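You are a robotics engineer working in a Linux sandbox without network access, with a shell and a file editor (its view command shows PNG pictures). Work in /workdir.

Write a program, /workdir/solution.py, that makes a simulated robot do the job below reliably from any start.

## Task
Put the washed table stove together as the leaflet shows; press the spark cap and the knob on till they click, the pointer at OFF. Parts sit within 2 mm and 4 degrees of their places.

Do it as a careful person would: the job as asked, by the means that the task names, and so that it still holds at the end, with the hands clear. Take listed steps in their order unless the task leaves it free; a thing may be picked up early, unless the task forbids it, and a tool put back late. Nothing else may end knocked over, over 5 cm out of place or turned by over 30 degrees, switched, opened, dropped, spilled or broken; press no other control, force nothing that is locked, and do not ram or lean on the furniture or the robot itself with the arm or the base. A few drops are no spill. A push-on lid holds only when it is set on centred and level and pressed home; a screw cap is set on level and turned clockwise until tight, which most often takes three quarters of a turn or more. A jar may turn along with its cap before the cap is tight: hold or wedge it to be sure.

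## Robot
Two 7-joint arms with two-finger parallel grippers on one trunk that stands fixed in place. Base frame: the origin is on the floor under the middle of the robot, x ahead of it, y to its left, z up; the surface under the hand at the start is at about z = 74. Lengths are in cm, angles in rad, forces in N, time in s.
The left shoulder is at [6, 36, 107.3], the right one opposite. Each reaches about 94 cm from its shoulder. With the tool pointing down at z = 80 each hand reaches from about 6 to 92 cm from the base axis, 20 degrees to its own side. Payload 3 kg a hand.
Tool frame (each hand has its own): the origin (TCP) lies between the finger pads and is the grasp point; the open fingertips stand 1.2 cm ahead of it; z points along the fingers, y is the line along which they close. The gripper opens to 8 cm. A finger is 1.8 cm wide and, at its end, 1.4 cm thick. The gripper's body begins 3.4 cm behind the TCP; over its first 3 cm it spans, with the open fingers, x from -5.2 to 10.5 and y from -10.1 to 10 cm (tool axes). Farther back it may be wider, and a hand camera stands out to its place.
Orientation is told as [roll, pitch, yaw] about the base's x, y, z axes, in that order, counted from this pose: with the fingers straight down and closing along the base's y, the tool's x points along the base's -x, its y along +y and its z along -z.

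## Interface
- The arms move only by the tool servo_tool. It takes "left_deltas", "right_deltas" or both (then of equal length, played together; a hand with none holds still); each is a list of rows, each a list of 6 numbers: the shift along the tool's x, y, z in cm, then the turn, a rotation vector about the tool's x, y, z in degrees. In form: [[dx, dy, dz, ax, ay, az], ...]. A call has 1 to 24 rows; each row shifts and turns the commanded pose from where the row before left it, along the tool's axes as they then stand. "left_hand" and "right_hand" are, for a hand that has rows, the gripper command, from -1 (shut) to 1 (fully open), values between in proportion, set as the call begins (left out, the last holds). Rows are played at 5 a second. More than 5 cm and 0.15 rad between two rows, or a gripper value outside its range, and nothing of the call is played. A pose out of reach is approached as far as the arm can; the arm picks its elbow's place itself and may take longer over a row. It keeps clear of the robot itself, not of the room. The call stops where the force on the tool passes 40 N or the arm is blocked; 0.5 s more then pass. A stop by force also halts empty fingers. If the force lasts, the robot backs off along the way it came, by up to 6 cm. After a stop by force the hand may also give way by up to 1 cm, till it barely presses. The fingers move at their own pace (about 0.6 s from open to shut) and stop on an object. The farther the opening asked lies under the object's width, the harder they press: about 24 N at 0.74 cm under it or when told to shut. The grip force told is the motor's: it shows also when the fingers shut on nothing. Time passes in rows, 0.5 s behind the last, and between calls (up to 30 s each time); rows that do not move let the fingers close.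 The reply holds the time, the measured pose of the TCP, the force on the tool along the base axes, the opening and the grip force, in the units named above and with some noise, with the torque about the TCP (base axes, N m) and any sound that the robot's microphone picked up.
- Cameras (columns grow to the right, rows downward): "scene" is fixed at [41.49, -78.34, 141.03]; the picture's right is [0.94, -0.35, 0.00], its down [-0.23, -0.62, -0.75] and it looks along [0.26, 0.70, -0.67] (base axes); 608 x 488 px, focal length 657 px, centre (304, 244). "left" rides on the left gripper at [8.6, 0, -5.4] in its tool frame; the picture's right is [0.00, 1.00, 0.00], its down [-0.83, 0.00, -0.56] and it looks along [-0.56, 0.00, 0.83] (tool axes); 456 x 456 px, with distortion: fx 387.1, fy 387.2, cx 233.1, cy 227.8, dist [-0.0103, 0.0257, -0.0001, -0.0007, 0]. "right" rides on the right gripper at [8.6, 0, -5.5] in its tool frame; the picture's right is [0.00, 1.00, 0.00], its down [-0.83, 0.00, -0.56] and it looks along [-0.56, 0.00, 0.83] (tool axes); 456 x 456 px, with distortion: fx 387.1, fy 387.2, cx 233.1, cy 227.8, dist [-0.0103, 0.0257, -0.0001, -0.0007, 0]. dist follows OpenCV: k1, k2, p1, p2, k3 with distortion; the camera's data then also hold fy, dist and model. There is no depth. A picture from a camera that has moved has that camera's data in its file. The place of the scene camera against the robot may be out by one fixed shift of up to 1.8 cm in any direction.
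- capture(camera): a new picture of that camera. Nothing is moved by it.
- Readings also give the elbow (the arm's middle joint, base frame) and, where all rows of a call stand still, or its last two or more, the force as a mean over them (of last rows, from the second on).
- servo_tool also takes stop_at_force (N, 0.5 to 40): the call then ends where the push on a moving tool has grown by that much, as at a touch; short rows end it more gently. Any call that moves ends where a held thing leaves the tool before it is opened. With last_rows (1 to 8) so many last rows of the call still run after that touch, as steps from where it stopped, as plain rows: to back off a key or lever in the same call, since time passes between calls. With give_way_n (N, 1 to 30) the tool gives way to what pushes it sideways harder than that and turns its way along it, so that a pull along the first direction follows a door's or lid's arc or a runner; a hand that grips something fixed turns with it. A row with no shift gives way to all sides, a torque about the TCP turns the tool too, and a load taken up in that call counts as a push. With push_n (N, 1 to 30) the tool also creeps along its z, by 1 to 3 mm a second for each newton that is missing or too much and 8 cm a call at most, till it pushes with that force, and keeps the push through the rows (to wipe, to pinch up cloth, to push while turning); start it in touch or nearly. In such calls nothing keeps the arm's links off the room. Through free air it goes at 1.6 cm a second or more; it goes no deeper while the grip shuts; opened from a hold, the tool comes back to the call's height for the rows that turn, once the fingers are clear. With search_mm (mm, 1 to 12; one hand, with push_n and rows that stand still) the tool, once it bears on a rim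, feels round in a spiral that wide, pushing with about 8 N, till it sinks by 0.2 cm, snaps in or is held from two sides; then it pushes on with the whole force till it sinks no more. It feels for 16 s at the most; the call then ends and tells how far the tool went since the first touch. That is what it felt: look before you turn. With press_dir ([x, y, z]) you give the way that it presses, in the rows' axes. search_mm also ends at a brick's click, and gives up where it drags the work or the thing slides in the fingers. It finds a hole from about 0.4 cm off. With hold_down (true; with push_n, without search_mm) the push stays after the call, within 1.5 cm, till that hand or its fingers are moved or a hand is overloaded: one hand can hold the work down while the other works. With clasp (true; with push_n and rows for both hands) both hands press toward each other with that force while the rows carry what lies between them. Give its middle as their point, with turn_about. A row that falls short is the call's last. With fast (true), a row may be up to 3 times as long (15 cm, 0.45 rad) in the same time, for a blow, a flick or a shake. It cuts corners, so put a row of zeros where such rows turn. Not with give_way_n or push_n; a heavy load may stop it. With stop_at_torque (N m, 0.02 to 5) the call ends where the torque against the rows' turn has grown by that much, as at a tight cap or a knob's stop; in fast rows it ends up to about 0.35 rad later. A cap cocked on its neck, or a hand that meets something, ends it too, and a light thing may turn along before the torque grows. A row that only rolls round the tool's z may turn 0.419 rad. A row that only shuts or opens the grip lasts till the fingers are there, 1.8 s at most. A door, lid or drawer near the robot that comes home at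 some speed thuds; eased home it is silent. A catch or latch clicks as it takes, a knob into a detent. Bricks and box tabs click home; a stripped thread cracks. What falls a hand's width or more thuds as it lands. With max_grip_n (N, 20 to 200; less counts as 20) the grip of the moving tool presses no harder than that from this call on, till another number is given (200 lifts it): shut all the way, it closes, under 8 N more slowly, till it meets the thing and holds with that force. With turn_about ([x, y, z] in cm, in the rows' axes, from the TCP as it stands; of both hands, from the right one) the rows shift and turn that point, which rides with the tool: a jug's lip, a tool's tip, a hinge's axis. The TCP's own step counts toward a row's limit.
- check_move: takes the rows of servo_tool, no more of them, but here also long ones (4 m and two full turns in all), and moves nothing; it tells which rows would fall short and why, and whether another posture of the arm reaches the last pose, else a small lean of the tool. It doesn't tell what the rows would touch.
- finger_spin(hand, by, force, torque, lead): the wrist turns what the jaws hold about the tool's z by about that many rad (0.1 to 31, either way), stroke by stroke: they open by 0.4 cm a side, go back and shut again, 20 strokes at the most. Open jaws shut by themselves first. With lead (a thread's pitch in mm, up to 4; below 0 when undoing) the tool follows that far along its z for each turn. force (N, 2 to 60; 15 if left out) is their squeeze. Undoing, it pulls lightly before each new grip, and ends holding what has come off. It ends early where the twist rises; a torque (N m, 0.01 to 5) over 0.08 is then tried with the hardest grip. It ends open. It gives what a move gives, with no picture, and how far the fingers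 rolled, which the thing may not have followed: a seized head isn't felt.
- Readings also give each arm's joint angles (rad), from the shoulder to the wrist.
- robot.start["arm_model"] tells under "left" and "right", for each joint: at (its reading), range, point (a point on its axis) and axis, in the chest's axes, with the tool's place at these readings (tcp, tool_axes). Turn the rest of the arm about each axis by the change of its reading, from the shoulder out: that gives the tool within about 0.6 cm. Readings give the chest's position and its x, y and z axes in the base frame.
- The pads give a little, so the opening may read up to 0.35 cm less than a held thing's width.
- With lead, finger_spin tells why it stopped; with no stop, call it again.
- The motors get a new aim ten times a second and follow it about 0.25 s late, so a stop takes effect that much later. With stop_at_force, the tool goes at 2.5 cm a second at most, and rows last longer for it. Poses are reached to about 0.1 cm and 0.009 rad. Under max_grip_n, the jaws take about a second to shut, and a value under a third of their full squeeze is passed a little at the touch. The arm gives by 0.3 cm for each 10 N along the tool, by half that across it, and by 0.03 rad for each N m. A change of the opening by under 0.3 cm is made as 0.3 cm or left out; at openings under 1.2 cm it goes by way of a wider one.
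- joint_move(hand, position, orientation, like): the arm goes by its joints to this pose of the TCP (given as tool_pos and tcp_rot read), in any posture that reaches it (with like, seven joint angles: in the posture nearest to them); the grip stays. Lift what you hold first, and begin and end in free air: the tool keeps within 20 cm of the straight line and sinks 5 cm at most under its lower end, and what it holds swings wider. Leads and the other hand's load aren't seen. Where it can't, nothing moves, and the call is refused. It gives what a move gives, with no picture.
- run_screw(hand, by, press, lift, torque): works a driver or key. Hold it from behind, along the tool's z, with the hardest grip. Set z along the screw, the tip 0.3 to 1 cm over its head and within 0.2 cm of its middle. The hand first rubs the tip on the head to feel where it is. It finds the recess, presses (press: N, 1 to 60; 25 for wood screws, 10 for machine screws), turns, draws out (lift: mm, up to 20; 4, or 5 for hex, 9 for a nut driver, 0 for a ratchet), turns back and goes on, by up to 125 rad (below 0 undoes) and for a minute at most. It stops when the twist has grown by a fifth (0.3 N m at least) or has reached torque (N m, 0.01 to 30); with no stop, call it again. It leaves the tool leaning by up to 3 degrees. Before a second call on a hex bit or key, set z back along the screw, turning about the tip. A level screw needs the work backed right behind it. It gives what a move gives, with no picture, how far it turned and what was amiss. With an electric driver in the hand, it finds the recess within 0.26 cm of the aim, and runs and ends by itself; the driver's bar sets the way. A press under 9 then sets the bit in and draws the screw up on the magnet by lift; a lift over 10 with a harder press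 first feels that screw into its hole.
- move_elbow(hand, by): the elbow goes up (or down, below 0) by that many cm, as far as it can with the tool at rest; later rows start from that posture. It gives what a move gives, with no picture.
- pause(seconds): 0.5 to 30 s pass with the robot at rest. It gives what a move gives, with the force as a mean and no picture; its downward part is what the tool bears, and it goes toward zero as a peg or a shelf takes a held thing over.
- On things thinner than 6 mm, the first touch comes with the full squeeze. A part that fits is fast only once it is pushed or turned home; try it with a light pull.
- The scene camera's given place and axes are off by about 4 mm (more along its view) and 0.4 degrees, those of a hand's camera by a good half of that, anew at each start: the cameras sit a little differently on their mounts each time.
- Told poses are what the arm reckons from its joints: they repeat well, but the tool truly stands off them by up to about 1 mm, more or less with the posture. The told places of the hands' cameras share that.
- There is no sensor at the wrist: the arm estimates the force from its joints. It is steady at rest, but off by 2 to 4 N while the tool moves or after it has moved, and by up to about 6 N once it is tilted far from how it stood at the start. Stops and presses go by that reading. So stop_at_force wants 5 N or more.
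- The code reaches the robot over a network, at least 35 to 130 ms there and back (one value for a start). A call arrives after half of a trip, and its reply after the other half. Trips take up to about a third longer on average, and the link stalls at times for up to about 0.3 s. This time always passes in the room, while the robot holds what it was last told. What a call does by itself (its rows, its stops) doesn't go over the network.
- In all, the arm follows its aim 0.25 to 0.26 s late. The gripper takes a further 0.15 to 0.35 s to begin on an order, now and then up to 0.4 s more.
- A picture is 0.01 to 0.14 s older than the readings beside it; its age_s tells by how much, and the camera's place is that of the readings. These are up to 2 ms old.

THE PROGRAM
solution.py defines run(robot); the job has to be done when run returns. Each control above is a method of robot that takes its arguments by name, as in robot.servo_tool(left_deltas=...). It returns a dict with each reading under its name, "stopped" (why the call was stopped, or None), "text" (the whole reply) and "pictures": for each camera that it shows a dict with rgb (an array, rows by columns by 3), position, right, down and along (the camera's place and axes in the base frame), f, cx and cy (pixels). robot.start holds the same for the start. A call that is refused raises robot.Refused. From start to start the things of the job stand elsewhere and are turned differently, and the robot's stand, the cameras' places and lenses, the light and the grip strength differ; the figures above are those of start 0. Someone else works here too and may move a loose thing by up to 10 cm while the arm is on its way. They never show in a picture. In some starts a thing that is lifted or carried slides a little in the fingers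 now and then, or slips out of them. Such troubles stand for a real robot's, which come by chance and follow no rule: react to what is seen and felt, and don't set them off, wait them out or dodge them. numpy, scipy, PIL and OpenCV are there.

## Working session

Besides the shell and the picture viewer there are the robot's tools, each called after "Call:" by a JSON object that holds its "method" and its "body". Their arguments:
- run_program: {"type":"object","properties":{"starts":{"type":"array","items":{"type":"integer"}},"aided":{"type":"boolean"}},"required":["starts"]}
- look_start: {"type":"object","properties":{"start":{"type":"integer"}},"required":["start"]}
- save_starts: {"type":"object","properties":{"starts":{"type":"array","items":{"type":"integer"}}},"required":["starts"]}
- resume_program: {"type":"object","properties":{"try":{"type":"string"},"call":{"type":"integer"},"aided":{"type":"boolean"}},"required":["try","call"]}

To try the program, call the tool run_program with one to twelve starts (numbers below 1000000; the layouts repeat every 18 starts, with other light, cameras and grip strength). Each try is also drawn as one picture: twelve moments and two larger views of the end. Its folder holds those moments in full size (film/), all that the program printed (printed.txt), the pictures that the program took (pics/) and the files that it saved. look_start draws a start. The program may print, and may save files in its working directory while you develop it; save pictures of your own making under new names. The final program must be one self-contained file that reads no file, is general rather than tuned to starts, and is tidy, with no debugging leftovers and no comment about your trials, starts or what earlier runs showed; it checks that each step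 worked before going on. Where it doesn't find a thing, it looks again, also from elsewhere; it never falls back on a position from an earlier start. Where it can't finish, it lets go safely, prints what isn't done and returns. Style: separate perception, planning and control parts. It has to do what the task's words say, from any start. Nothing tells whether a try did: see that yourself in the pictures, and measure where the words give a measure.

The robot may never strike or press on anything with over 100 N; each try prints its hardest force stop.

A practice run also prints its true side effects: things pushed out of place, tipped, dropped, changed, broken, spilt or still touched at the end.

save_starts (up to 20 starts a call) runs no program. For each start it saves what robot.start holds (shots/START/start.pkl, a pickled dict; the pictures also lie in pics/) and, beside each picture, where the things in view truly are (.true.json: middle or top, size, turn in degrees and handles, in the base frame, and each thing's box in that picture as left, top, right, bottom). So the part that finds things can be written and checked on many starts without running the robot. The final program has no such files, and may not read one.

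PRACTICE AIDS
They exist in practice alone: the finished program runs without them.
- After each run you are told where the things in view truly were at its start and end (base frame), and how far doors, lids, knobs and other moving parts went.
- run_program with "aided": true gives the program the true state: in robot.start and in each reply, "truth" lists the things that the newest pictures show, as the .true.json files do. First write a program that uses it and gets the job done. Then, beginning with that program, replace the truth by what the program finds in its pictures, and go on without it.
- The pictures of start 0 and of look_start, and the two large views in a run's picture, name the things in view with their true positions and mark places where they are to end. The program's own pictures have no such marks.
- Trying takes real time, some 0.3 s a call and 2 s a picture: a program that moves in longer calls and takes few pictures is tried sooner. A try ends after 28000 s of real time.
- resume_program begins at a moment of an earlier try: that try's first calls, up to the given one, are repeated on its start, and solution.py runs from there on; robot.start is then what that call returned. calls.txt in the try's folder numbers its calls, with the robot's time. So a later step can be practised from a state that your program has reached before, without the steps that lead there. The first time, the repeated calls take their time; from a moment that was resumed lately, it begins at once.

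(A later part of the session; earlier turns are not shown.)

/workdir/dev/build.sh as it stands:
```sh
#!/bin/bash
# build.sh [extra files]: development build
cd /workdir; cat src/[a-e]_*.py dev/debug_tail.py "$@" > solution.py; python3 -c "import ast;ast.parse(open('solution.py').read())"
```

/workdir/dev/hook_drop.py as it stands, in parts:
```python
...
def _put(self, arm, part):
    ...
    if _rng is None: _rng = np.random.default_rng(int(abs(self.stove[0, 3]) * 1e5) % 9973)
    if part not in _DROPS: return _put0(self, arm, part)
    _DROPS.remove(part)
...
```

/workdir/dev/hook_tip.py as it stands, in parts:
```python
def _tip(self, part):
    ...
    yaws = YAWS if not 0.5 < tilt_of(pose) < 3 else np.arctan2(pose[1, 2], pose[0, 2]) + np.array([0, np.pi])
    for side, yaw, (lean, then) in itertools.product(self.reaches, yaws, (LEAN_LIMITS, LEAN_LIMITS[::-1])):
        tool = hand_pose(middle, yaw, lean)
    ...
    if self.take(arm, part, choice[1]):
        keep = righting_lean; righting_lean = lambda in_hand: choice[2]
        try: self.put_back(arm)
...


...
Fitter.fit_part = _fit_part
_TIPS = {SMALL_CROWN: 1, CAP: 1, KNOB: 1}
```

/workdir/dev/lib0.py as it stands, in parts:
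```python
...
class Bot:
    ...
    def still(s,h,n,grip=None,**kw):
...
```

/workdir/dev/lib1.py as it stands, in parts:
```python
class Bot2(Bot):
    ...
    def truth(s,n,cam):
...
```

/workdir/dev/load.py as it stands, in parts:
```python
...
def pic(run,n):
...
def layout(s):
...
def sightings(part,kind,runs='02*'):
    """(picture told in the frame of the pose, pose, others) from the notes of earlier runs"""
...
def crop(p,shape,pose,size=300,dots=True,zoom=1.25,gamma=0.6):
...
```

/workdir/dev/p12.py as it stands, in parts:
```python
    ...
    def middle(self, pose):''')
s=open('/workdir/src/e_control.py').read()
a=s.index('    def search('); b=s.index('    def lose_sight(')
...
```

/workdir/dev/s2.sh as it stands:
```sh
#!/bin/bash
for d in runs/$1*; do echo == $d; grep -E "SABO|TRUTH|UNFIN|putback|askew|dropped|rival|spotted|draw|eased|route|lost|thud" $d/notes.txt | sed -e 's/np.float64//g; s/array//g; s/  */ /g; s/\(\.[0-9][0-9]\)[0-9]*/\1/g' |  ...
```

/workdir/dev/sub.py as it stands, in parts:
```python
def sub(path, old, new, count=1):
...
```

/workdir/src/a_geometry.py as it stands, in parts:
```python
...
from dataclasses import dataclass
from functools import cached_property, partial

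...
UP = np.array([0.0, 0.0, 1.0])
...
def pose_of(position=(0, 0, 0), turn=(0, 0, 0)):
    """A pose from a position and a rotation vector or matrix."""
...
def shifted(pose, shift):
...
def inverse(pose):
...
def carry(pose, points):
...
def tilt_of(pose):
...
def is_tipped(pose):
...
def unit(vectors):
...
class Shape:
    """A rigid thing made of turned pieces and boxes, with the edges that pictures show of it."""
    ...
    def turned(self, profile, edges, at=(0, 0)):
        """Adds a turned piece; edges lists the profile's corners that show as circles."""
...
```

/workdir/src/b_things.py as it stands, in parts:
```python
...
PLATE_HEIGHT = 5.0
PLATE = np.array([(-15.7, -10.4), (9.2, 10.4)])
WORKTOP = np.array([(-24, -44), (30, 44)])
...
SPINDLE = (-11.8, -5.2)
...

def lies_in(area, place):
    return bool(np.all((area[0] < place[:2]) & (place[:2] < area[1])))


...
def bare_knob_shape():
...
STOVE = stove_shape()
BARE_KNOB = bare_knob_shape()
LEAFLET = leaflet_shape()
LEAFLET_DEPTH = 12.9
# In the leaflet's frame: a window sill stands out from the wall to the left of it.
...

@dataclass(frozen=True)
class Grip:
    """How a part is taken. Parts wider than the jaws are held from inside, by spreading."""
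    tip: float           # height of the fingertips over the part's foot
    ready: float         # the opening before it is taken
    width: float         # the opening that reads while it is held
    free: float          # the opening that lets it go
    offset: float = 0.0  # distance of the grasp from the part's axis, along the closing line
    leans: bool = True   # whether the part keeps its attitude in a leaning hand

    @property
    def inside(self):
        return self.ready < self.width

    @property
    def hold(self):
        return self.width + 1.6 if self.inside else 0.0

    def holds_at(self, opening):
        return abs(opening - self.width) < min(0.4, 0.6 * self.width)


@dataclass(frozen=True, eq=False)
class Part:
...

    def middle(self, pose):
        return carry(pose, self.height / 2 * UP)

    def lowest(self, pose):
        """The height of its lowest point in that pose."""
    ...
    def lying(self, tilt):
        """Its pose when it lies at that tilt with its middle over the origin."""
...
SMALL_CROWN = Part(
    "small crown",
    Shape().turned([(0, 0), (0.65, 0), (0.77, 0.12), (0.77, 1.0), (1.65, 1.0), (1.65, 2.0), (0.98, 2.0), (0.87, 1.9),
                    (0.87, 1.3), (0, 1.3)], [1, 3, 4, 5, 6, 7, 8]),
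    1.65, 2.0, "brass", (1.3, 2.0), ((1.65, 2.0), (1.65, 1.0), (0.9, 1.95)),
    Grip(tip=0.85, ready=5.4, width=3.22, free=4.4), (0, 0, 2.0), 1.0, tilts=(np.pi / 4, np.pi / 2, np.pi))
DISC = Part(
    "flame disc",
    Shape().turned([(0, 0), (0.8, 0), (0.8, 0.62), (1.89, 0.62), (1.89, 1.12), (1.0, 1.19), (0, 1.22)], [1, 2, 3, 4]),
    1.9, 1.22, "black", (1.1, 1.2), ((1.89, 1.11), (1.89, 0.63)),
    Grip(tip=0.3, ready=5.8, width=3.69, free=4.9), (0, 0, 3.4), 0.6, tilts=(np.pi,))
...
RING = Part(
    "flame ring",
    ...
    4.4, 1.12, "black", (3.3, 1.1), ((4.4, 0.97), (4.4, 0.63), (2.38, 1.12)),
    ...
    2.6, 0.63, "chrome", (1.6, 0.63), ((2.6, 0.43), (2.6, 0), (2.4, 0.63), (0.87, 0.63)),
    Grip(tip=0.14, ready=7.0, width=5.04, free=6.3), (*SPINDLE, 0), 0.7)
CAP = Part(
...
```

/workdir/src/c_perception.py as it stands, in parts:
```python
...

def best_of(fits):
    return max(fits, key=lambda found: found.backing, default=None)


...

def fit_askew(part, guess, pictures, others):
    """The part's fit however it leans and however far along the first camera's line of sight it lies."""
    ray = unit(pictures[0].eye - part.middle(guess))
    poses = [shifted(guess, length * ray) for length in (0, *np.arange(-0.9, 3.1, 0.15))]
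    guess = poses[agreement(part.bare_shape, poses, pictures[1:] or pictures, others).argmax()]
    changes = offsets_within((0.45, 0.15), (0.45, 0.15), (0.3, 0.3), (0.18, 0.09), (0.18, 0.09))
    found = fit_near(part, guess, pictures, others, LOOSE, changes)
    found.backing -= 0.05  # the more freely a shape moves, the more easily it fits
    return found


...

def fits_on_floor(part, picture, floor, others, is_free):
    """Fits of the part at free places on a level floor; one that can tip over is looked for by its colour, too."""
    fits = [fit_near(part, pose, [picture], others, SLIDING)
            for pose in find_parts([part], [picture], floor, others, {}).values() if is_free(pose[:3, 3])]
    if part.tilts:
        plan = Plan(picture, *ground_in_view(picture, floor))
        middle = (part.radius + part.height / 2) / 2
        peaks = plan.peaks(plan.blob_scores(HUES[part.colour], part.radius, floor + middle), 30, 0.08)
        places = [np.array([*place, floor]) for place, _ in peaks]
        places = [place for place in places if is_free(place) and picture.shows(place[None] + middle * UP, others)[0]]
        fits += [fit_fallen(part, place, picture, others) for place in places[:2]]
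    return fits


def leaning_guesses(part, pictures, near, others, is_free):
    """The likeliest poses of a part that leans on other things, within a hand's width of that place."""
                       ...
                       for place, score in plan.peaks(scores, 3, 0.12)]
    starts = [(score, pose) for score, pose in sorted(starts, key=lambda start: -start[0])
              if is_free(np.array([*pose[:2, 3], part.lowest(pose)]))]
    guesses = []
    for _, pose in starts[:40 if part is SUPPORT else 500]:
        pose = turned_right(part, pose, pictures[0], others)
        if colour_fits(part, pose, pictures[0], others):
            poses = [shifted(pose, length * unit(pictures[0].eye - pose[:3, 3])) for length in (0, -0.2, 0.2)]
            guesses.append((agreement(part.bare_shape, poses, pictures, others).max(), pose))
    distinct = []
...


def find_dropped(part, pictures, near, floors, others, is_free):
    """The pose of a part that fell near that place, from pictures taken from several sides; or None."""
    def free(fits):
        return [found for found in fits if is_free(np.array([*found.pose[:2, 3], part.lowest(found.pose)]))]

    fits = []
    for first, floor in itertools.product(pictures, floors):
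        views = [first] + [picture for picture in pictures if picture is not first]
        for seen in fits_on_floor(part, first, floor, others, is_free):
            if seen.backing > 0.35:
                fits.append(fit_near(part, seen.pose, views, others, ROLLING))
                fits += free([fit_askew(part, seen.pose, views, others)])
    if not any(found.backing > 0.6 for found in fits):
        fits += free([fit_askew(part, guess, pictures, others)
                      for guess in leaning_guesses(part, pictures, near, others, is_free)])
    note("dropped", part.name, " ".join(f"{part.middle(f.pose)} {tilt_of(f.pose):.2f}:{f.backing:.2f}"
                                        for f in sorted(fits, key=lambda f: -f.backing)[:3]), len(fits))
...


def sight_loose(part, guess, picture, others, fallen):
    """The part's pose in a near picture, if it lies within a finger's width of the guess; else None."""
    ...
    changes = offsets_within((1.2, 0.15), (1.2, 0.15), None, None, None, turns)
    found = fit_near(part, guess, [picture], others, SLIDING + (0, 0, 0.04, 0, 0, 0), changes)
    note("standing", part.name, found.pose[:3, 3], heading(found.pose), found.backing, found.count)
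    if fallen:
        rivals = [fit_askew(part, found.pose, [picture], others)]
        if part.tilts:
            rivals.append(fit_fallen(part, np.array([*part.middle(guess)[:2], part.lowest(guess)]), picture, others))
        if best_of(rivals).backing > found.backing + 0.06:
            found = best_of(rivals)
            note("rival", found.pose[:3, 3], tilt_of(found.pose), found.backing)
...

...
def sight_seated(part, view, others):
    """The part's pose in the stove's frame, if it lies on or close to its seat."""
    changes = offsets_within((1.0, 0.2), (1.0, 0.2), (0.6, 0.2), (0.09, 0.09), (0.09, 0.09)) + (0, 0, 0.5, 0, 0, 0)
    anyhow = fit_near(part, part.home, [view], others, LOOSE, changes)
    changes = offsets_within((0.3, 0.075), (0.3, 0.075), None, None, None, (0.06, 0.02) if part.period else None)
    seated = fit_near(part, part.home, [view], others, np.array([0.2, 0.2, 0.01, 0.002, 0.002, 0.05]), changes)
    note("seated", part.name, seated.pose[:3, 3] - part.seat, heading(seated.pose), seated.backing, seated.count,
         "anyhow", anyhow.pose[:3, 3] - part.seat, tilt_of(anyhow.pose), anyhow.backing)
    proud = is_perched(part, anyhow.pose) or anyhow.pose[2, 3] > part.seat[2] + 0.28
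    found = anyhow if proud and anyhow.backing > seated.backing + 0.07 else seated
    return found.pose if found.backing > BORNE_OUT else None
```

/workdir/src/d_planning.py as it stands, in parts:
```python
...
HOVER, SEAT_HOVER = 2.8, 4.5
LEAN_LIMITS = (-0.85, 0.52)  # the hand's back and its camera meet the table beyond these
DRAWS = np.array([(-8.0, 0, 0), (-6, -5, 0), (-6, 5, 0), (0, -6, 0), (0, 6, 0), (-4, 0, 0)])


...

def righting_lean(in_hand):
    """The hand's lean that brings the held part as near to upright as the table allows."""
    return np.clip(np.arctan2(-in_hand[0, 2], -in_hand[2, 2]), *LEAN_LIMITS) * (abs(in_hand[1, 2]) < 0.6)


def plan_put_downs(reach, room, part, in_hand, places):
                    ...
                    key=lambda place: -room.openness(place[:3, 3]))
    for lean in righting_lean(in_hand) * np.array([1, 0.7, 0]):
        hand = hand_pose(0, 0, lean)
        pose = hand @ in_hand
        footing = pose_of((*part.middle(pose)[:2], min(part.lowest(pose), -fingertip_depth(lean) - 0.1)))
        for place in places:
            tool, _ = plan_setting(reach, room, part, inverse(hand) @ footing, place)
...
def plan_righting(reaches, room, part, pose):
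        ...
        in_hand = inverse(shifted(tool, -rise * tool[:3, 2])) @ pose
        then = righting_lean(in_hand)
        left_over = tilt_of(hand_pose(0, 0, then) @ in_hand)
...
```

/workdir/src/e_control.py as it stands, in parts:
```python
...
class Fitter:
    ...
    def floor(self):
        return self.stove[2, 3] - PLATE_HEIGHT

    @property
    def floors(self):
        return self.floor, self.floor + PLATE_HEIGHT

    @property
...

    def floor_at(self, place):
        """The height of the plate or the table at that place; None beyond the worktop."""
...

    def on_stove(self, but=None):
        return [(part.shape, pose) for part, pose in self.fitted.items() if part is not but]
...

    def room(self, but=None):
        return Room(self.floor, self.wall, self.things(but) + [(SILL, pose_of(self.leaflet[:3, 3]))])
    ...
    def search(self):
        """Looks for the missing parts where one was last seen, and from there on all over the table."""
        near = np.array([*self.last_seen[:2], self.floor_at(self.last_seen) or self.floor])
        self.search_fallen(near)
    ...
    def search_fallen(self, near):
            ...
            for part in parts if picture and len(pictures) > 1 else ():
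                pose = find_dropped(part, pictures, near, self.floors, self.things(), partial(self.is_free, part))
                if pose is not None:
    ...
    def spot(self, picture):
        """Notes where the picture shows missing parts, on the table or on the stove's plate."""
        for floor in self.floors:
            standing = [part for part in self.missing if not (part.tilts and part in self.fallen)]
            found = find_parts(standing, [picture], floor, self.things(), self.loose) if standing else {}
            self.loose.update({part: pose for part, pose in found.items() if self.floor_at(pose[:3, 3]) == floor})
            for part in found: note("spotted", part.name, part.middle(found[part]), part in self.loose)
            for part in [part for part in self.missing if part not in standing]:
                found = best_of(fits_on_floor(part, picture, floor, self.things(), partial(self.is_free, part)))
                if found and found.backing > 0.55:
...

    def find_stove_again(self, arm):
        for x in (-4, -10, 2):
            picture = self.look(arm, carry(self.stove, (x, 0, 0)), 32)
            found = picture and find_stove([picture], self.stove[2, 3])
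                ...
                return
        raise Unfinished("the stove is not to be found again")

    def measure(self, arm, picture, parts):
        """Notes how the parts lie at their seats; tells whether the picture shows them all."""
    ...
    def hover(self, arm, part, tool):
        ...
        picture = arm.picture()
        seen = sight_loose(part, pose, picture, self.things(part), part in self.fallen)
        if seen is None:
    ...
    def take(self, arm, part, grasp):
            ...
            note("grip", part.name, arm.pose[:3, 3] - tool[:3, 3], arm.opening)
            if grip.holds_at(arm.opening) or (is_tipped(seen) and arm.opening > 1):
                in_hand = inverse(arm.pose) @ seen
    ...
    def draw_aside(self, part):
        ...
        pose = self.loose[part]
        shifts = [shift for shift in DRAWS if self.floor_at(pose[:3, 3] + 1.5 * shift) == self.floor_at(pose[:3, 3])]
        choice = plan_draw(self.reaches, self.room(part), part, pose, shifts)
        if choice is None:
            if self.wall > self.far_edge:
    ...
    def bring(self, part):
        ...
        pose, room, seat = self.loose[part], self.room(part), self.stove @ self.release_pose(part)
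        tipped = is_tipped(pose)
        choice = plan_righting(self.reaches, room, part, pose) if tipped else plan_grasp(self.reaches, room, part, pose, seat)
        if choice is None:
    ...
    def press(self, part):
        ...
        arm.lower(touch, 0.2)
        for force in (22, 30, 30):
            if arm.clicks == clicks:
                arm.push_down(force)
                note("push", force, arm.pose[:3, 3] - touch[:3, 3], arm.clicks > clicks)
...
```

View /workdir/dev/m1.png

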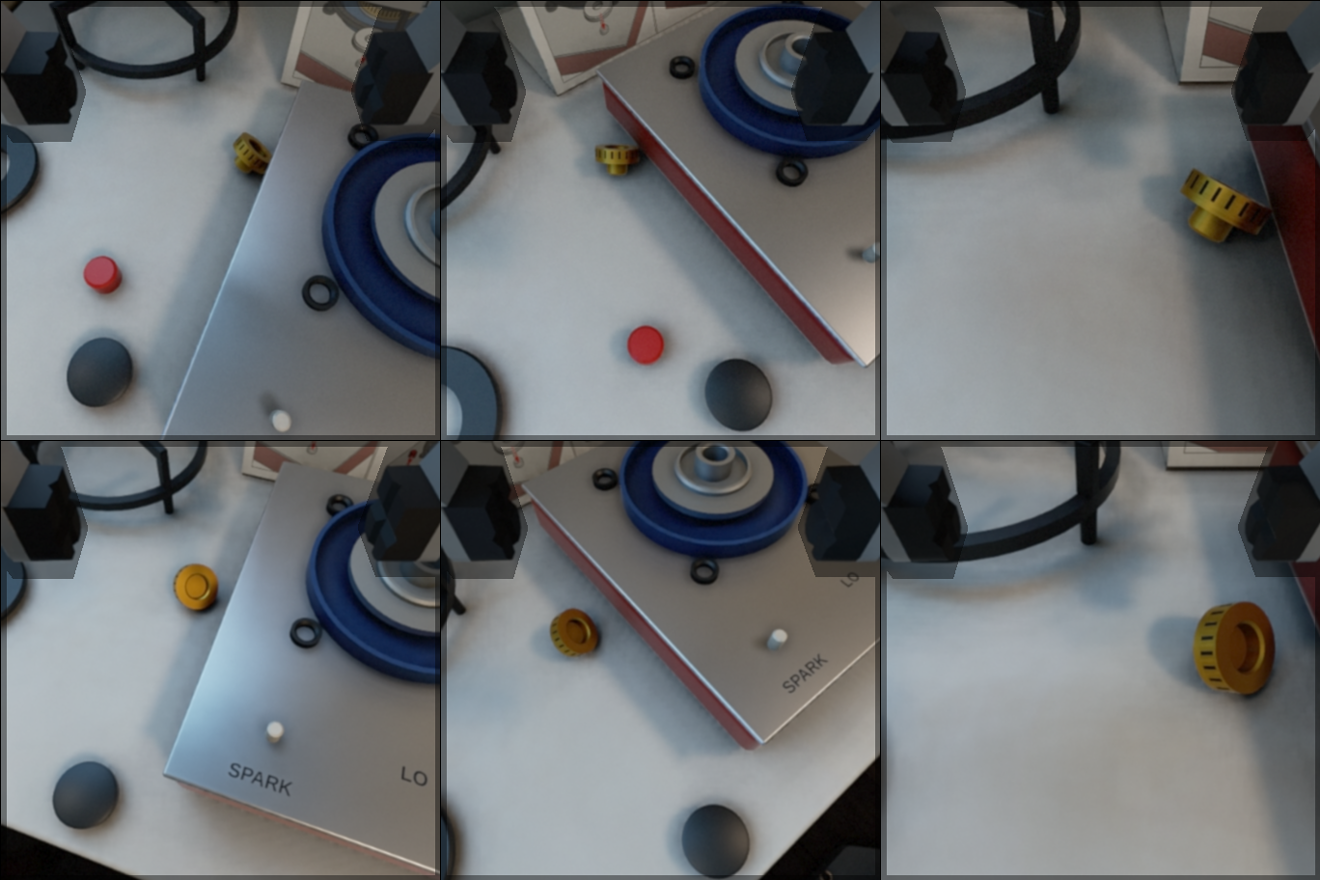

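```bash
cd /workdir/dev && cp -r ../src ../src_bak13 && cat sub.py && cat > p13.py <<'E'
from sub import sub
# shapes
sub('b','''def lies_in(area, place):
    return bool(np.all((area[0] < place[:2]) & (place[:2] < area[1])))
''','''def lies_in(area, places, margin=0.0):
    return np.all((area[0] + margin < places[..., :2]) & (places[..., :2] < area[1] - margin), axis=-1)


def floors_of(stove):
    """The heights of the table and of the plate."""
    return stove[2, 3] - PLATE_HEIGHT, stove[2, 3]


def floor_at(stove, place):
    """The height of the table or the plate at that place; None beyond the worktop."""
    place = carry(inverse(stove), place)
    return floors_of(stove)[int(lies_in(PLATE, place))] if lies_in(WORKTOP, place) else None
''')
sub('b','''BARE_KNOB = bare_knob_shape()
''','''BARE_KNOB = bare_knob_shape()
DISC_TOP = Shape().turned([(1.89, 0.62), (1.89, 1.12), (1.0, 1.19), (0, 1.22)], [1])  # all that shows in the ring
''')
sub('b','''    def middle(self, pose):
''','''    def has_tipped(self, pose):
        """Whether it has to be stood up before it can be taken as usual."""
        return bool(self.tilts) and is_tipped(pose)

    def middle(self, pose):
''')
sub('b','''(*SPINDLE, 0), 0.7)''','''(*SPINDLE, 0), 0.7, tilts=(np.pi,))''')
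# perception
sub('c','''def best_of(fits):''','''@dataclass
class Surroundings:
    """The things among which a part is looked for, and the places of those that have its colour."""
    stove: np.ndarray
    things: list
    alike: list

    def is_vacant(self, place):
        return floor_at(self.stove, place) is not None and \\
            all(np.linalg.norm((place - other)[:2]) > 0.9 for other in self.alike)

    def is_on_floor(self, place):
        return self.is_vacant(place) and abs(floor_at(self.stove, place) - place[2]) < 0.1

    def admits(self, part, pose, slack=0.3):
        """Whether the part could lie in that pose, neither in the air nor sunk into the table or the stove."""
        skin = carry(inverse(self.stove) @ pose, part.shape.skin)
        heights = skin[:, 2] + PLATE_HEIGHT * ~lies_in(PLATE, skin, slack)
        return -slack < heights.min() < 4.5 and self.is_vacant(pose[:3, 3])


def best_of(fits):''')
sub('c','''def fits_on_floor(part, picture, floor, others, is_free):
    """Fits of the part at free places on a level floor; one that can tip over is looked for by its colour, too."""
    fits = [fit_near(part, pose, [picture], others, SLIDING)
            for pose in find_parts([part], [picture], floor, others, {}).values() if is_free(pose[:3, 3])]
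    if part.tilts:
        plan = Plan(picture, *ground_in_view(picture, floor))
        middle = (part.radius + part.height / 2) / 2
        peaks = plan.peaks(plan.blob_scores(HUES[part.colour], part.radius, floor + middle), 30, 0.08)
        places = [np.array([*place, floor]) for place, _ in peaks]
        places = [place for place in places if is_free(place) and picture.shows(place[None] + middle * UP, others)[0]]
        fits += [fit_fallen(part, place, picture, others) for place in places[:2]]
    return fits


def leaning_guesses(part, pictures, near, others, is_free):''','''def fits_on_floor(part, picture, floor, around):
    """Fits of the part at vacant places on a level floor. One that can tip over is looked for in other ways, too."""
    fits = [fit_near(part, pose, [picture], around.things, SLIDING)
            for pose in find_parts([part], [picture], floor, around.things, {}).values()
            if around.is_on_floor(pose[:3, 3])]
    if part.tilts:
        plan, middle = Plan(picture, *ground_in_view(picture, floor)), (part.radius + part.height / 2) / 2
        scores = plan.blob_scores(HUES[part.colour], part.radius, floor + middle) if part.colour in HUES else \\
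            np.mean([plan.circle_scores(radius, floor + part.height - height) for radius, height in part.rims], axis=0)
        places = [np.array([*place, floor]) for place, _ in plan.peaks(scores, 30, 0.08)]
        places = [place for place in places
                  if around.is_on_floor(place) and picture.shows(place[None] + middle * UP, around.things)[0]]
        fits += [fit_fallen(part, place, picture, around.things) for place in places[:2]]
    return fits


def leaning_guesses(part, pictures, near, around):''')
sub('c','''    starts = [(score, pose) for score, pose in sorted(starts, key=lambda start: -start[0])
              if is_free(np.array([*pose[:2, 3], part.lowest(pose)]))]
    guesses = []
    for _, pose in starts[:40 if part is SUPPORT else 500]:
        pose = turned_right(part, pose, pictures[0], others)
        if colour_fits(part, pose, pictures[0], others):
            poses = [shifted(pose, length * unit(pictures[0].eye - pose[:3, 3])) for length in (0, -0.2, 0.2)]
            guesses.append((agreement(part.bare_shape, poses, pictures, others).max(), pose))''','''    starts = [pose for _, pose in sorted(starts, key=lambda start: -start[0])
              if around.admits(part, pose, 2.2 if part is SUPPORT else 0.9)]
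    guesses = []
    for pose in starts[:40 if part is SUPPORT else 500]:
        pose = turned_right(part, pose, pictures[0], around.things)
        if colour_fits(part, pose, pictures[0], around.things):
            poses = [shifted(pose, length * unit(pictures[0].eye - pose[:3, 3])) for length in (0, -0.2, 0.2)]
            guesses.append((agreement(part.bare_shape, poses, pictures, around.things).max(), pose))''')
sub('c','''def find_dropped(part, pictures, near, floors, others, is_free):
    """The pose of a part that fell near that place, from pictures taken from several sides; or None."""
    def free(fits):
        return [found for found in fits if is_free(np.array([*found.pose[:2, 3], part.lowest(found.pose)]))]

    fits = []
    for first, floor in itertools.product(pictures, floors):
        views = [first] + [picture for picture in pictures if picture is not first]
        for seen in fits_on_floor(part, first, floor, others, is_free):
            if seen.backing > 0.35:
                fits.append(fit_near(part, seen.pose, views, others, ROLLING))
                fits += free([fit_askew(part, seen.pose, views, others)])
    if not any(found.backing > 0.6 for found in fits):
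        fits += free([fit_askew(part, guess, pictures, others)
                      for guess in leaning_guesses(part, pictures, near, others, is_free)])
''','''def find_dropped(part, pictures, near, around):
    """The pose of a part that fell near that place, from pictures taken from several sides; or None."""
    fits = []
    for first, floor in itertools.product(pictures, floors_of(around.stove)):
        views = [first] + [picture for picture in pictures if picture is not first]
        for seen in fits_on_floor(part, first, floor, around):
            if seen.backing > 0.35:
                fits.append(fit_near(part, seen.pose, views, around.things, ROLLING))
                fits += fits_askew(part, seen.pose, views, around)
    if not any(found.backing > 0.6 for found in fits):
        for guess in leaning_guesses(part, pictures, near, around):
            fits += fits_askew(part, guess, pictures, around)
''')
sub('c','''def fit_askew(part, guess, pictures, others):
    """The part's fit however it leans and however far along the first camera's line of sight it lies."""''','''def fits_askew(part, guess, pictures, around):
    """The part's fit, if there is one, however it leans and however far from the first camera it lies."""''')
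sub('c','''pictures[1:] or pictures, others).argmax()]''','''pictures[1:] or pictures, around.things).argmax()]''')
sub('c','''    found = fit_near(part, guess, pictures, others, LOOSE, changes)
    found.backing -= 0.05  # the more freely a shape moves, the more easily it fits
    return found
''','''    found = fit_near(part, guess, pictures, around.things, LOOSE, changes)
    found.backing -= 0.05  # the more freely a shape moves, the more easily it fits
    return [found] if around.admits(part, found.pose) else []
''')
sub('c','''def sight_loose(part, guess, picture, others, fallen):''','''def sight_loose(part, guess, picture, around, fallen):''')
sub('c','''    found = fit_near(part, guess, [picture], others, SLIDING + (0, 0, 0.04, 0, 0, 0), changes)''','''    found = fit_near(part, guess, [picture], around.things, SLIDING + (0, 0, 0.04, 0, 0, 0), changes)''')
sub('c','''        rivals = [fit_askew(part, found.pose, [picture], others)]
        if part.tilts:
            rivals.append(fit_fallen(part, np.array([*part.middle(guess)[:2], part.lowest(guess)]), picture, others))
        if best_of(rivals).backing > found.backing + 0.06:
''','''        rivals = [found] + fits_askew(part, found.pose, [picture], around)
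        if part.tilts:
            place = np.array([*part.middle(guess)[:2], part.lowest(guess)])
            rivals.append(fit_fallen(part, place, picture, around.things))
        if best_of(rivals).backing > found.backing + 0.06:
''')
sub('c','''    """The part's pose in the stove's frame, if it lies on or close to its seat."""
    changes = offsets_within((1.0, 0.2), (1.0, 0.2), (0.6, 0.2), (0.09, 0.09), (0.09, 0.09)) + (0, 0, 0.5, 0, 0, 0)
    anyhow = fit_near(part, part.home, [view], others, LOOSE, changes)
    changes = offsets_within((0.3, 0.075), (0.3, 0.075), None, None, None, (0.06, 0.02) if part.period else None)
    seated = fit_near(part, part.home, [view], others, np.array([0.2, 0.2, 0.01, 0.002, 0.002, 0.05]), changes)
''','''    """The part's pose in the stove's frame, if it lies on or close to its seat."""
    def best_fit(changes, freedom):
        shape = DISC_TOP if part is DISC and any(other is RING.shape for other, _ in others) else part.bare_shape
        found = locate(shape, part.home, [view], changes, part_freedom(part, freedom), others, 4)
        return with_pointer(part, found, [view], freedom, others)

    changes = offsets_within((1.0, 0.2), (1.0, 0.2), (0.6, 0.2), (0.09, 0.09), (0.09, 0.09))
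    anyhow = best_fit(changes + (0, 0, 0.5, 0, 0, 0), LOOSE)
    changes = offsets_within((0.3, 0.075), (0.3, 0.075), None, None, None, (0.06, 0.02) if part.period else None)
    seated = best_fit(changes, np.array([0.2, 0.2, 0.01, 0.002, 0.002, 0.05]))
''')
# planning
sub('d','''LEAN_LIMITS = (-0.85, 0.52)  # the hand's back and its camera meet the table beyond these
''','''LEAN_LIMITS = (-0.85, 0.52)  # the hand's back and its camera meet the table beyond these
TURNING_OVER = (-1.35, 0.52)  # a flat part cannot rest on its edge, so it is let go from a little higher up
''')
sub('d','''def righting_lean(in_hand):
    """The hand's lean that brings the held part as near to upright as the table allows."""
    return np.clip(np.arctan2(-in_hand[0, 2], -in_hand[2, 2]), *LEAN_LIMITS) * (abs(in_hand[1, 2]) < 0.6)
''','''def righting_lean(part, in_hand):
    """The hand's lean that brings the held part as near to upright as the table allows."""
    limits = TURNING_OVER if part in (DISC, BEZEL) else LEAN_LIMITS
    return np.clip(np.arctan2(-in_hand[0, 2], -in_hand[2, 2]), *limits) * (abs(in_hand[1, 2]) < 0.6)
''')
sub('d','''    for lean in righting_lean(in_hand) * np.array([1, 0.7, 0]):
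        hand = hand_pose(0, 0, lean)
        pose = hand @ in_hand
        footing = pose_of((*part.middle(pose)[:2], min(part.lowest(pose), -fingertip_depth(lean) - 0.1)))
''','''    for lean in righting_lean(part, in_hand) * np.array([1, 0.7, 0]):
        hand = hand_pose(0, 0, lean)
        pose, back = hand @ in_hand, carry(hand, corners_of(HAND_BOXES))[:, 2].min()
        footing = pose_of((*part.middle(pose)[:2], min(part.lowest(pose), -fingertip_depth(lean) - 0.1, back - 0.5)))
''')
sub('d','''then = righting_lean(in_hand)''','''then = righting_lean(part, in_hand)''')
# control
sub('e','''        return self.stove[2, 3] - PLATE_HEIGHT

    @property
    def floors(self):
        return self.floor, self.floor + PLATE_HEIGHT
''','''        return floors_of(self.stove)[0]
''')
s=open('/workdir/src/e_control.py').read()
a=s.index('    def floor_at(self, place):'); b=s.index('    def on_stove(self')
s=s[:a]+s[b:]; open('/workdir/src/e_control.py','w').write(s)
sub('e','''    def room(self, but=None):''','''    def around(self, part):
        fitted = {other: self.stove @ pose for other, pose in self.fitted.items() if other is not SUPPORT}
        alike = [pose[:3, 3] for other, pose in {**self.loose, **fitted}.items()
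                 if other is not part and other.colour == part.colour]
        return Surroundings(self.stove, self.things(part), alike)

    def room(self, but=None):''')
sub('e','''self.floor_at(self.last_seen) or self.floor''','''floor_at(self.stove, self.last_seen) or self.floor''')
sub('e','''find_dropped(part, pictures, near, self.floors, self.things(), partial(self.is_free, part))''','''find_dropped(part, pictures, near, self.around(part))''')
sub('e','''        for floor in self.floors:''','''        for floor in floors_of(self.stove):''')
sub('e','''            self.loose.update({part: pose for part, pose in found.items() if self.floor_at(pose[:3, 3]) == floor})
''','''            self.loose.update({part: pose for part, pose in found.items() if self.around(part).is_on_floor(pose[:3, 3])})
''')
sub('e','''fits_on_floor(part, picture, floor, self.things(), partial(self.is_free, part))''','''fits_on_floor(part, picture, floor, self.around(part))''')
sub('e','''sight_loose(part, pose, picture, self.things(part), part in self.fallen)''','''sight_loose(part, pose, picture, self.around(part), part in self.fallen)''')
sub('e','''        shifts = [shift for shift in DRAWS if self.floor_at(pose[:3, 3] + 1.5 * shift) == self.floor_at(pose[:3, 3])]
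''','''        shifts = [shift for shift in DRAWS
                  if floor_at(self.stove, pose[:3, 3] + 1.5 * shift) == floor_at(self.stove, pose[:3, 3])]
''')
sub('e','''(is_tipped(seen) and arm.opening > 1)''','''(part.has_tipped(seen) and arm.opening > 1)''')
sub('e','''        tipped = is_tipped(pose)
''','''        tipped = part.has_tipped(pose)
''')
sub('e','''    def find_stove_again(self, arm):
''','''    def find_stove_again(self, arm):
        """Looks whether the stove has shifted; while the pan support hides its sockets, it is taken to stand still."""
''')
sub('e','''                return
        raise Unfinished("the stove is not to be found again")
''','''                return
''')
sub('e','''        for force in (22, 30, 30):
            if arm.clicks == clicks:
''','''        for force in (9, 16, 22, 27, 32):
            if force < 25 or arm.clicks == clicks:
''')
sub('a','''from functools import cached_property, partial''','''from functools import cached_property''')
E
python3 p13.py && grep -n "is_free\|floor_at\|self.floors\|fit_askew\|partial" ../src/*.py
```

```text
def sub(path, old, new, count=1):
    path={'a':'a_geometry','b':'b_things','c':'c_perception','d':'d_planning','e':'e_control'}.get(path,path)
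    if '/' not in path: path='/workdir/src/'+path+'.py'
    s=open(path).read(); assert old in s, (path, old[:70]); open(path,'w').write(s.replace(old,new,count))
../src/b_things.py:33:def floor_at(stove, place):
../src/c_perception.py:407:        return floor_at(self.stove, place) is not None and \
../src/c_perception.py:411:        return self.is_vacant(place) and abs(floor_at(self.stove, place) - place[2]) < 0.1
../src/e_control.py:298:        near = np.array([*self.last_seen[:2], floor_at(self.stove, self.last_seen) or self.floor])
../src/e_control.py:503:                  if floor_at(self.stove, pose[:3, 3] + 1.5 * shift) == floor_at(self.stove, pose[:3, 3])]
```

```bash
cd /workdir && grep -E "dropped (flame disc|bezel)|TRUTH (flame disc|bezel)" runs/026_start[47]/notes.txt | sed -e 's/np.float64//g; s/array//g; s/  */ /g' | cut -c1-200 | head -8; cd dev; cat > z2.py <<'E'
from load import *
import builtins
_note=note
# seated disc with the ring on, over the batch
res=[]
for d in sorted(glob.glob('/workdir/runs/027*')):
    s=int(d.split('start')[1]); st=layout(s%18)[0]; ring=False; sup=False
    for l in open(d+'/notes.txt'):
        m=re.match(r'\[.* p(\d+)\] seated (.*?) \[',l)
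        if not m: continue
        ring|=m.group(2)=='flame ring'; sup|=m.group(2)=='pan support'
        if m.group(2)=='flame disc' and ring:
            p=pic(os.path.basename(d),int(m.group(1))); on=[(q.shape,q.home) for q in LEAFLET_ORDER[:7 if sup else 6]]
            f=sight_stove(p.within(st),on); v=p.within(st@f.pose); out=[]
            note=lambda *w: out.append(w)
            pose=sight_seated(DISC,v,[(STOVE,np.eye(4))]+[o for o in on if o[0] is not DISC.shape])
            w=out[0]; t=np.array(p.truth['small flame disc']['centre'])[:2]-st[:2,3]
            res.append((w[4],w[9],*(w[2][:2]-t),pose is None or is_perched(DISC,pose)))
R=np.array(res,float); print(len(R),'backing min/med',R[:,0].min(),np.median(R[:,0]),'anyhow gain max',(R[:,1]-R[:,0]).max(),'err',R[:,2:4].mean(0),R[:,2:4].std(0),np.abs(R[:,2:4]).max(),'bad',R[:,4].sum())
E
python3 z2.py
```

```text
runs/026_start4/notes.txt:[433s c215 p51] dropped flame disc [66.227 11.157 78.932] 0.18:0.86 [66.237 11.157 78.924] 0.20:0.86 [66.236 11.167 78.926] 0.20:0.85 12
runs/026_start4/notes.txt:[433s c215 p51] TRUTH flame disc ([66.2, 11.1, 79.6], 180) got (([66.227, 11.157, 78.932]), 11) 3.1
runs/026_start7/notes.txt:[355s c167 p39] dropped flame disc [70.843 11.416 80.472] 0.13:0.68 [70.843 11.416 80.473] 0.13:0.68 [71.192 11.66 79.665] 0.00:0.48 4
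runs/026_start7/notes.txt:[355s c167 p39] TRUTH flame disc ([70.8, 11.4, 80.5], 7) got (([70.843, 11.416, 80.472]), 7) 2.0
runs/026_start7/notes.txt:[837s c390 p78] dropped bezel [ 61.098 -13.304 74.622] 0.25:0.40 [ 61.086 -13.297 74.64 ] 0.24:0.39 [ 61.003 -13.276 74.788] 0.27:0.38 4
runs/026_start7/notes.txt:[858s c392 p79] dropped bezel [ 61.059 -13.23 74.667] 0.15:0.39 [ 61.043 -13.251 74.523] 0.13:0.38 [ 61.121 -13.3 74.661] 0.01:0.37 4
runs/026_start7/notes.txt:[880s c394 p80] dropped bezel [ 61.073 -13.297 74.745] 0.01:0.41 [ 61.103 -13.302 74.726] 0.01:0.40 [ 61.108 -13.552 74.37 ] 0.00:0.39 5
runs/026_start7/notes.txt:[907s c400 p83] TRUTH bezel ([61.1, -6.4, 83.8], 0) got (([ 61.162, -13.325, 74.37 ]), 0) 54.3
seated flame disc [-0.02 -0.22  0.  ] 0.0 0.826 46 anyhow [-0.   -0.23 -0.01] 0.012 0.831Traceback (most recent call last):
  File "/workdir/dev/z2.py", line 17, in <module>
    w=out[0]; t=np.array(p.truth['small flame disc']['centre'])[:2]-st[:2,3]
      ~~~^^^
IndexError: list index out of range
```

```bash
cd /workdir/dev && sed -i 's/^import builtins/import load/; s/            note=lambda/            load.note=lambda/' z2.py && python3 z2.py; cat > z3.py <<'E'
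from load import *
def around(s,part,upto):
    st,L,loose=layout(s%18); fitted=LEAFLET_ORDER[:upto]
    things=[(STOVE,st),(LEAFLET,L)]+[(q.shape,st@q.home) for q in fitted]+[(q.shape,p) for q,p in loose.items() if q not in fitted and q is not part]
    return Surroundings(st,things,[p[:3,3] for q,p in loose.items() if q not in fitted and q is not part and q.colour==part.colour]),st
A,st=around(4,DISC,3); P=[pic('026_start4',n) for n in (51,50)]
t=time.time(); pose=find_dropped(DISC,P,np.array([66,10,79.]),A); print(DISC.middle(pose),tilt_of(pose),time.time()-t)
A,st=around(7,BEZEL,7); ims=[]
for a,b in ((78,77),(79,78),(80,79)):
    P=[pic('026_start7',n) for n in (a,b)]
    t=time.time(); pose=find_dropped(BEZEL,P,np.array([61,-8,79.]),A); print(pose is not None and (BEZEL.middle(pose),tilt_of(pose)),time.time()-t)
flip=pose_of((61.1,-13.3,74))@BEZEL.lying(np.pi)
for n in range(77,86):
    p=pic('026_start7',n); oth=A.things
    f=[fit_near(BEZEL,pose_of((61.1,-13.3,74))@BEZEL.lying(t),[p],oth,SLIDING,offsets_within((.45,.15),(.45,.15))) for t in (0,np.pi)]
    print(n,[(round(x.backing,2),x.count) for x in f]); ims.append(crop(p,BEZEL.shape,f[1].pose,330,zoom=1.5))
cv2.imwrite('m1.png',np.vstack([np.hstack(ims[i:i+3]) for i in (0,3,6)]))
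E
python3 z3.py
```

```text
61 backing min/med 0.5781329410839955 0.8289061224946837 anyhow gain max 0.06104777098215286 err [-0.   -0.01] [0.03 0.04] 0.10705090211063255 bad 0.0
dropped flame disc [66.17 11.16 79.61] 3.14:0.73 [66.16 11.16 79.61] 3.12:0.68 [65.92 11.04 79.61] 0.00:0.57 5
[66.17 11.16 79.61] 3.141592653589793 1.6971235275268555
dropped bezel [ 61.15 -13.33  74.31] 3.14:0.62 [ 61.15 -13.33  74.31] 3.14:0.61 [ 61.15 -13.33  74.31] 3.14:0.61 6
(array([ 61.15, -13.33,  74.31]), np.float64(3.141592653589793)) 2.382530689239502
dropped bezel [ 61.12 -13.31  74.31] 3.14:0.61 [ 61.12 -13.31  74.31] 3.14:0.60 [ 61.13 -13.3   74.31] 3.14:0.60 6
(array([ 61.12, -13.31,  74.31]), np.float64(3.141592653589793)) 2.3692729473114014
dropped bezel [ 61.09 -13.33  74.45] 3.14:0.56 [ 61.09 -13.33  74.46] 3.13:0.55 [ 61.09 -13.33  74.46] 3.13:0.55 10
(array([ 61.09, -13.33,  74.45]), np.float64(3.1352421993266826)) 15.89822506904602
77 [(np.float64(0.38), 181), (np.float64(0.58), 126)]
78 [(np.float64(0.36), 182), (np.float64(0.66), 127)]
79 [(np.float64(0.38), 180), (np.float64(0.64), 117)]
80 [(np.float64(0.49), 182), (np.float64(0.65), 128)]
81 [(np.float64(0.41), 182), (np.float64(0.69), 127)]
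82 [(np.float64(0.44), 182), (np.float64(0.58), 128)]
83 [(np.float64(0.42), 183), (np.float64(0.61), 126)]
84 [(np.float64(0.33), 169), (np.float64(0.58), 125)]
85 [(np.float64(0.3), 170), (np.float64(0.58), 124)]
```

View /workdir/dev/m1.png

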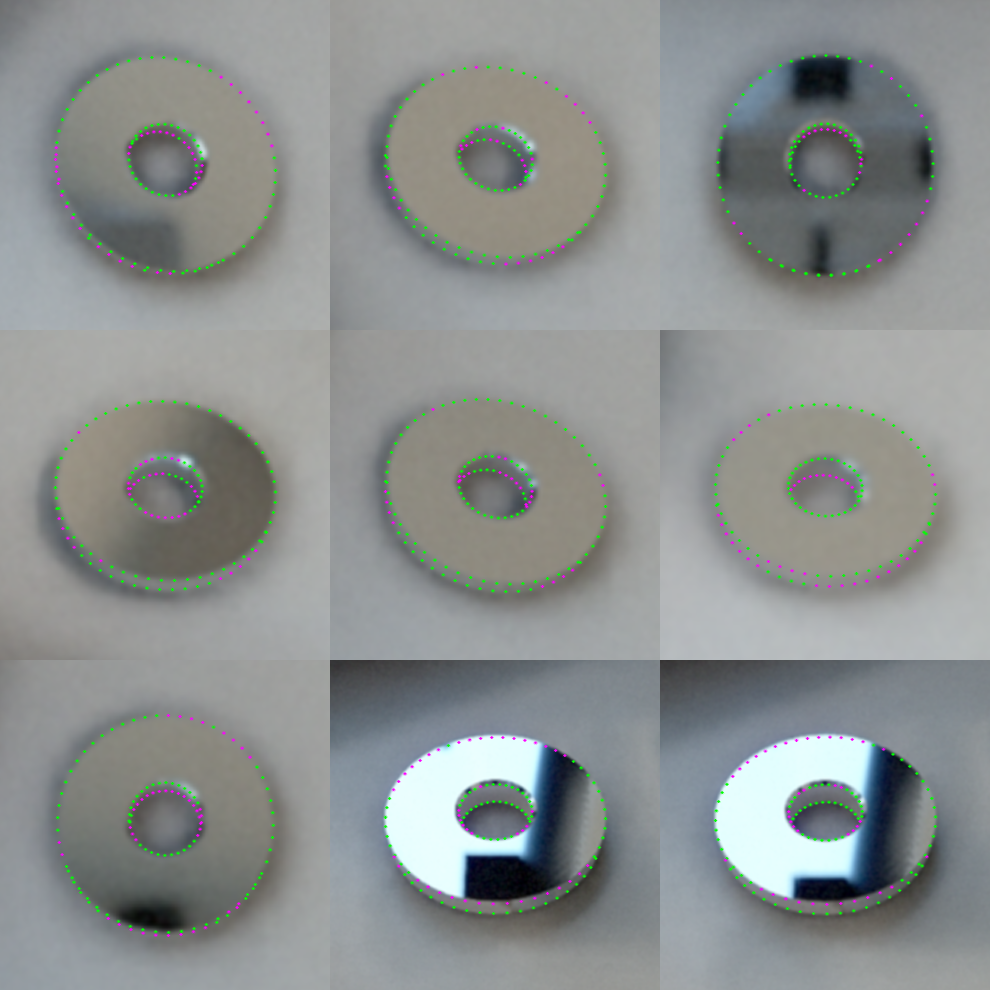

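```bash
cd /workdir/dev && cat > z4.py <<'E'
from load import *
for part in (BEZEL,DISC):
    R=[]
    for p,pose in sightings(part,'standing','02[1237]*')+sightings(part,'standing','019*')+sightings(part,'standing','020*'):
        if pose[2,3]>75: continue
        up=fit_near(part,pose,[p],(),SLIDING+(0,0,0.04,0,0,0),offsets_within((.3,.15),(.3,.15)))
        fl=fit_near(part,pose_of((*pose[:2,3],74))@part.lying(np.pi),[p],(),ROLLING,offsets_within((.6,.15),(.6,.15)))
        R.append((up.backing,fl.backing))
    R=np.array(R); print(part.name,len(R),'up',np.percentile(R[:,0],[0,10,50]),'flip',np.percentile(R[:,1],[50,90,100]),'gain',np.sort(R[:,1]-R[:,0])[::-1][:10])
E
python3 z4.py
```

```text
bezel 30 up [0.64 0.68 0.73] flip [0.38 0.45 0.48] gain [-0.21 -0.24 -0.28 -0.3  -0.3  -0.32 -0.32 -0.32 -0.33 -0.33]
flame disc 32 up [0.67 0.86 0.93] flip [0.28 0.32 0.36] gain [-0.37 -0.38 -0.52 -0.52 -0.58 -0.58 -0.59 -0.6  -0.62 -0.63]
```

```bash
cd /workdir/dev && python3 - <<'E'
s=open('hook_tip.py').read()
s=s.replace("(LEAN_LIMITS, LEAN_LIMITS[::-1])","(TURNING_OVER[::-1],) if part in (DISC, BEZEL) else (LEAN_LIMITS, LEAN_LIMITS[::-1])").replace("lambda in_hand: choice[2]","lambda part, in_hand: choice[2]")
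s=s.replace("_TIPS = {SMALL_CROWN: 1, CAP: 1, KNOB: 1}","_TIPS = {DISC: 1, BEZEL: 1}")
open('hook_flip.py','w').write(s)
s=open('hook_tip.py').read().replace("lambda in_hand: choice[2]","lambda part, in_hand: choice[2]"); open('hook_tip.py','w').write(s)
s=open('hook_drop.py').read().replace("    if part not in _DROPS: return","    if part not in _DROPS or not arm.load: return"); open('hook_drop.py','w').write(s)
E
sed -i 's/SABO|TRUTH/SABO|TIPPED|TRUTH/' s2.sh; cd .. && bash dev/build.sh dev/hook_flip.py
```

```text
(no output)
```

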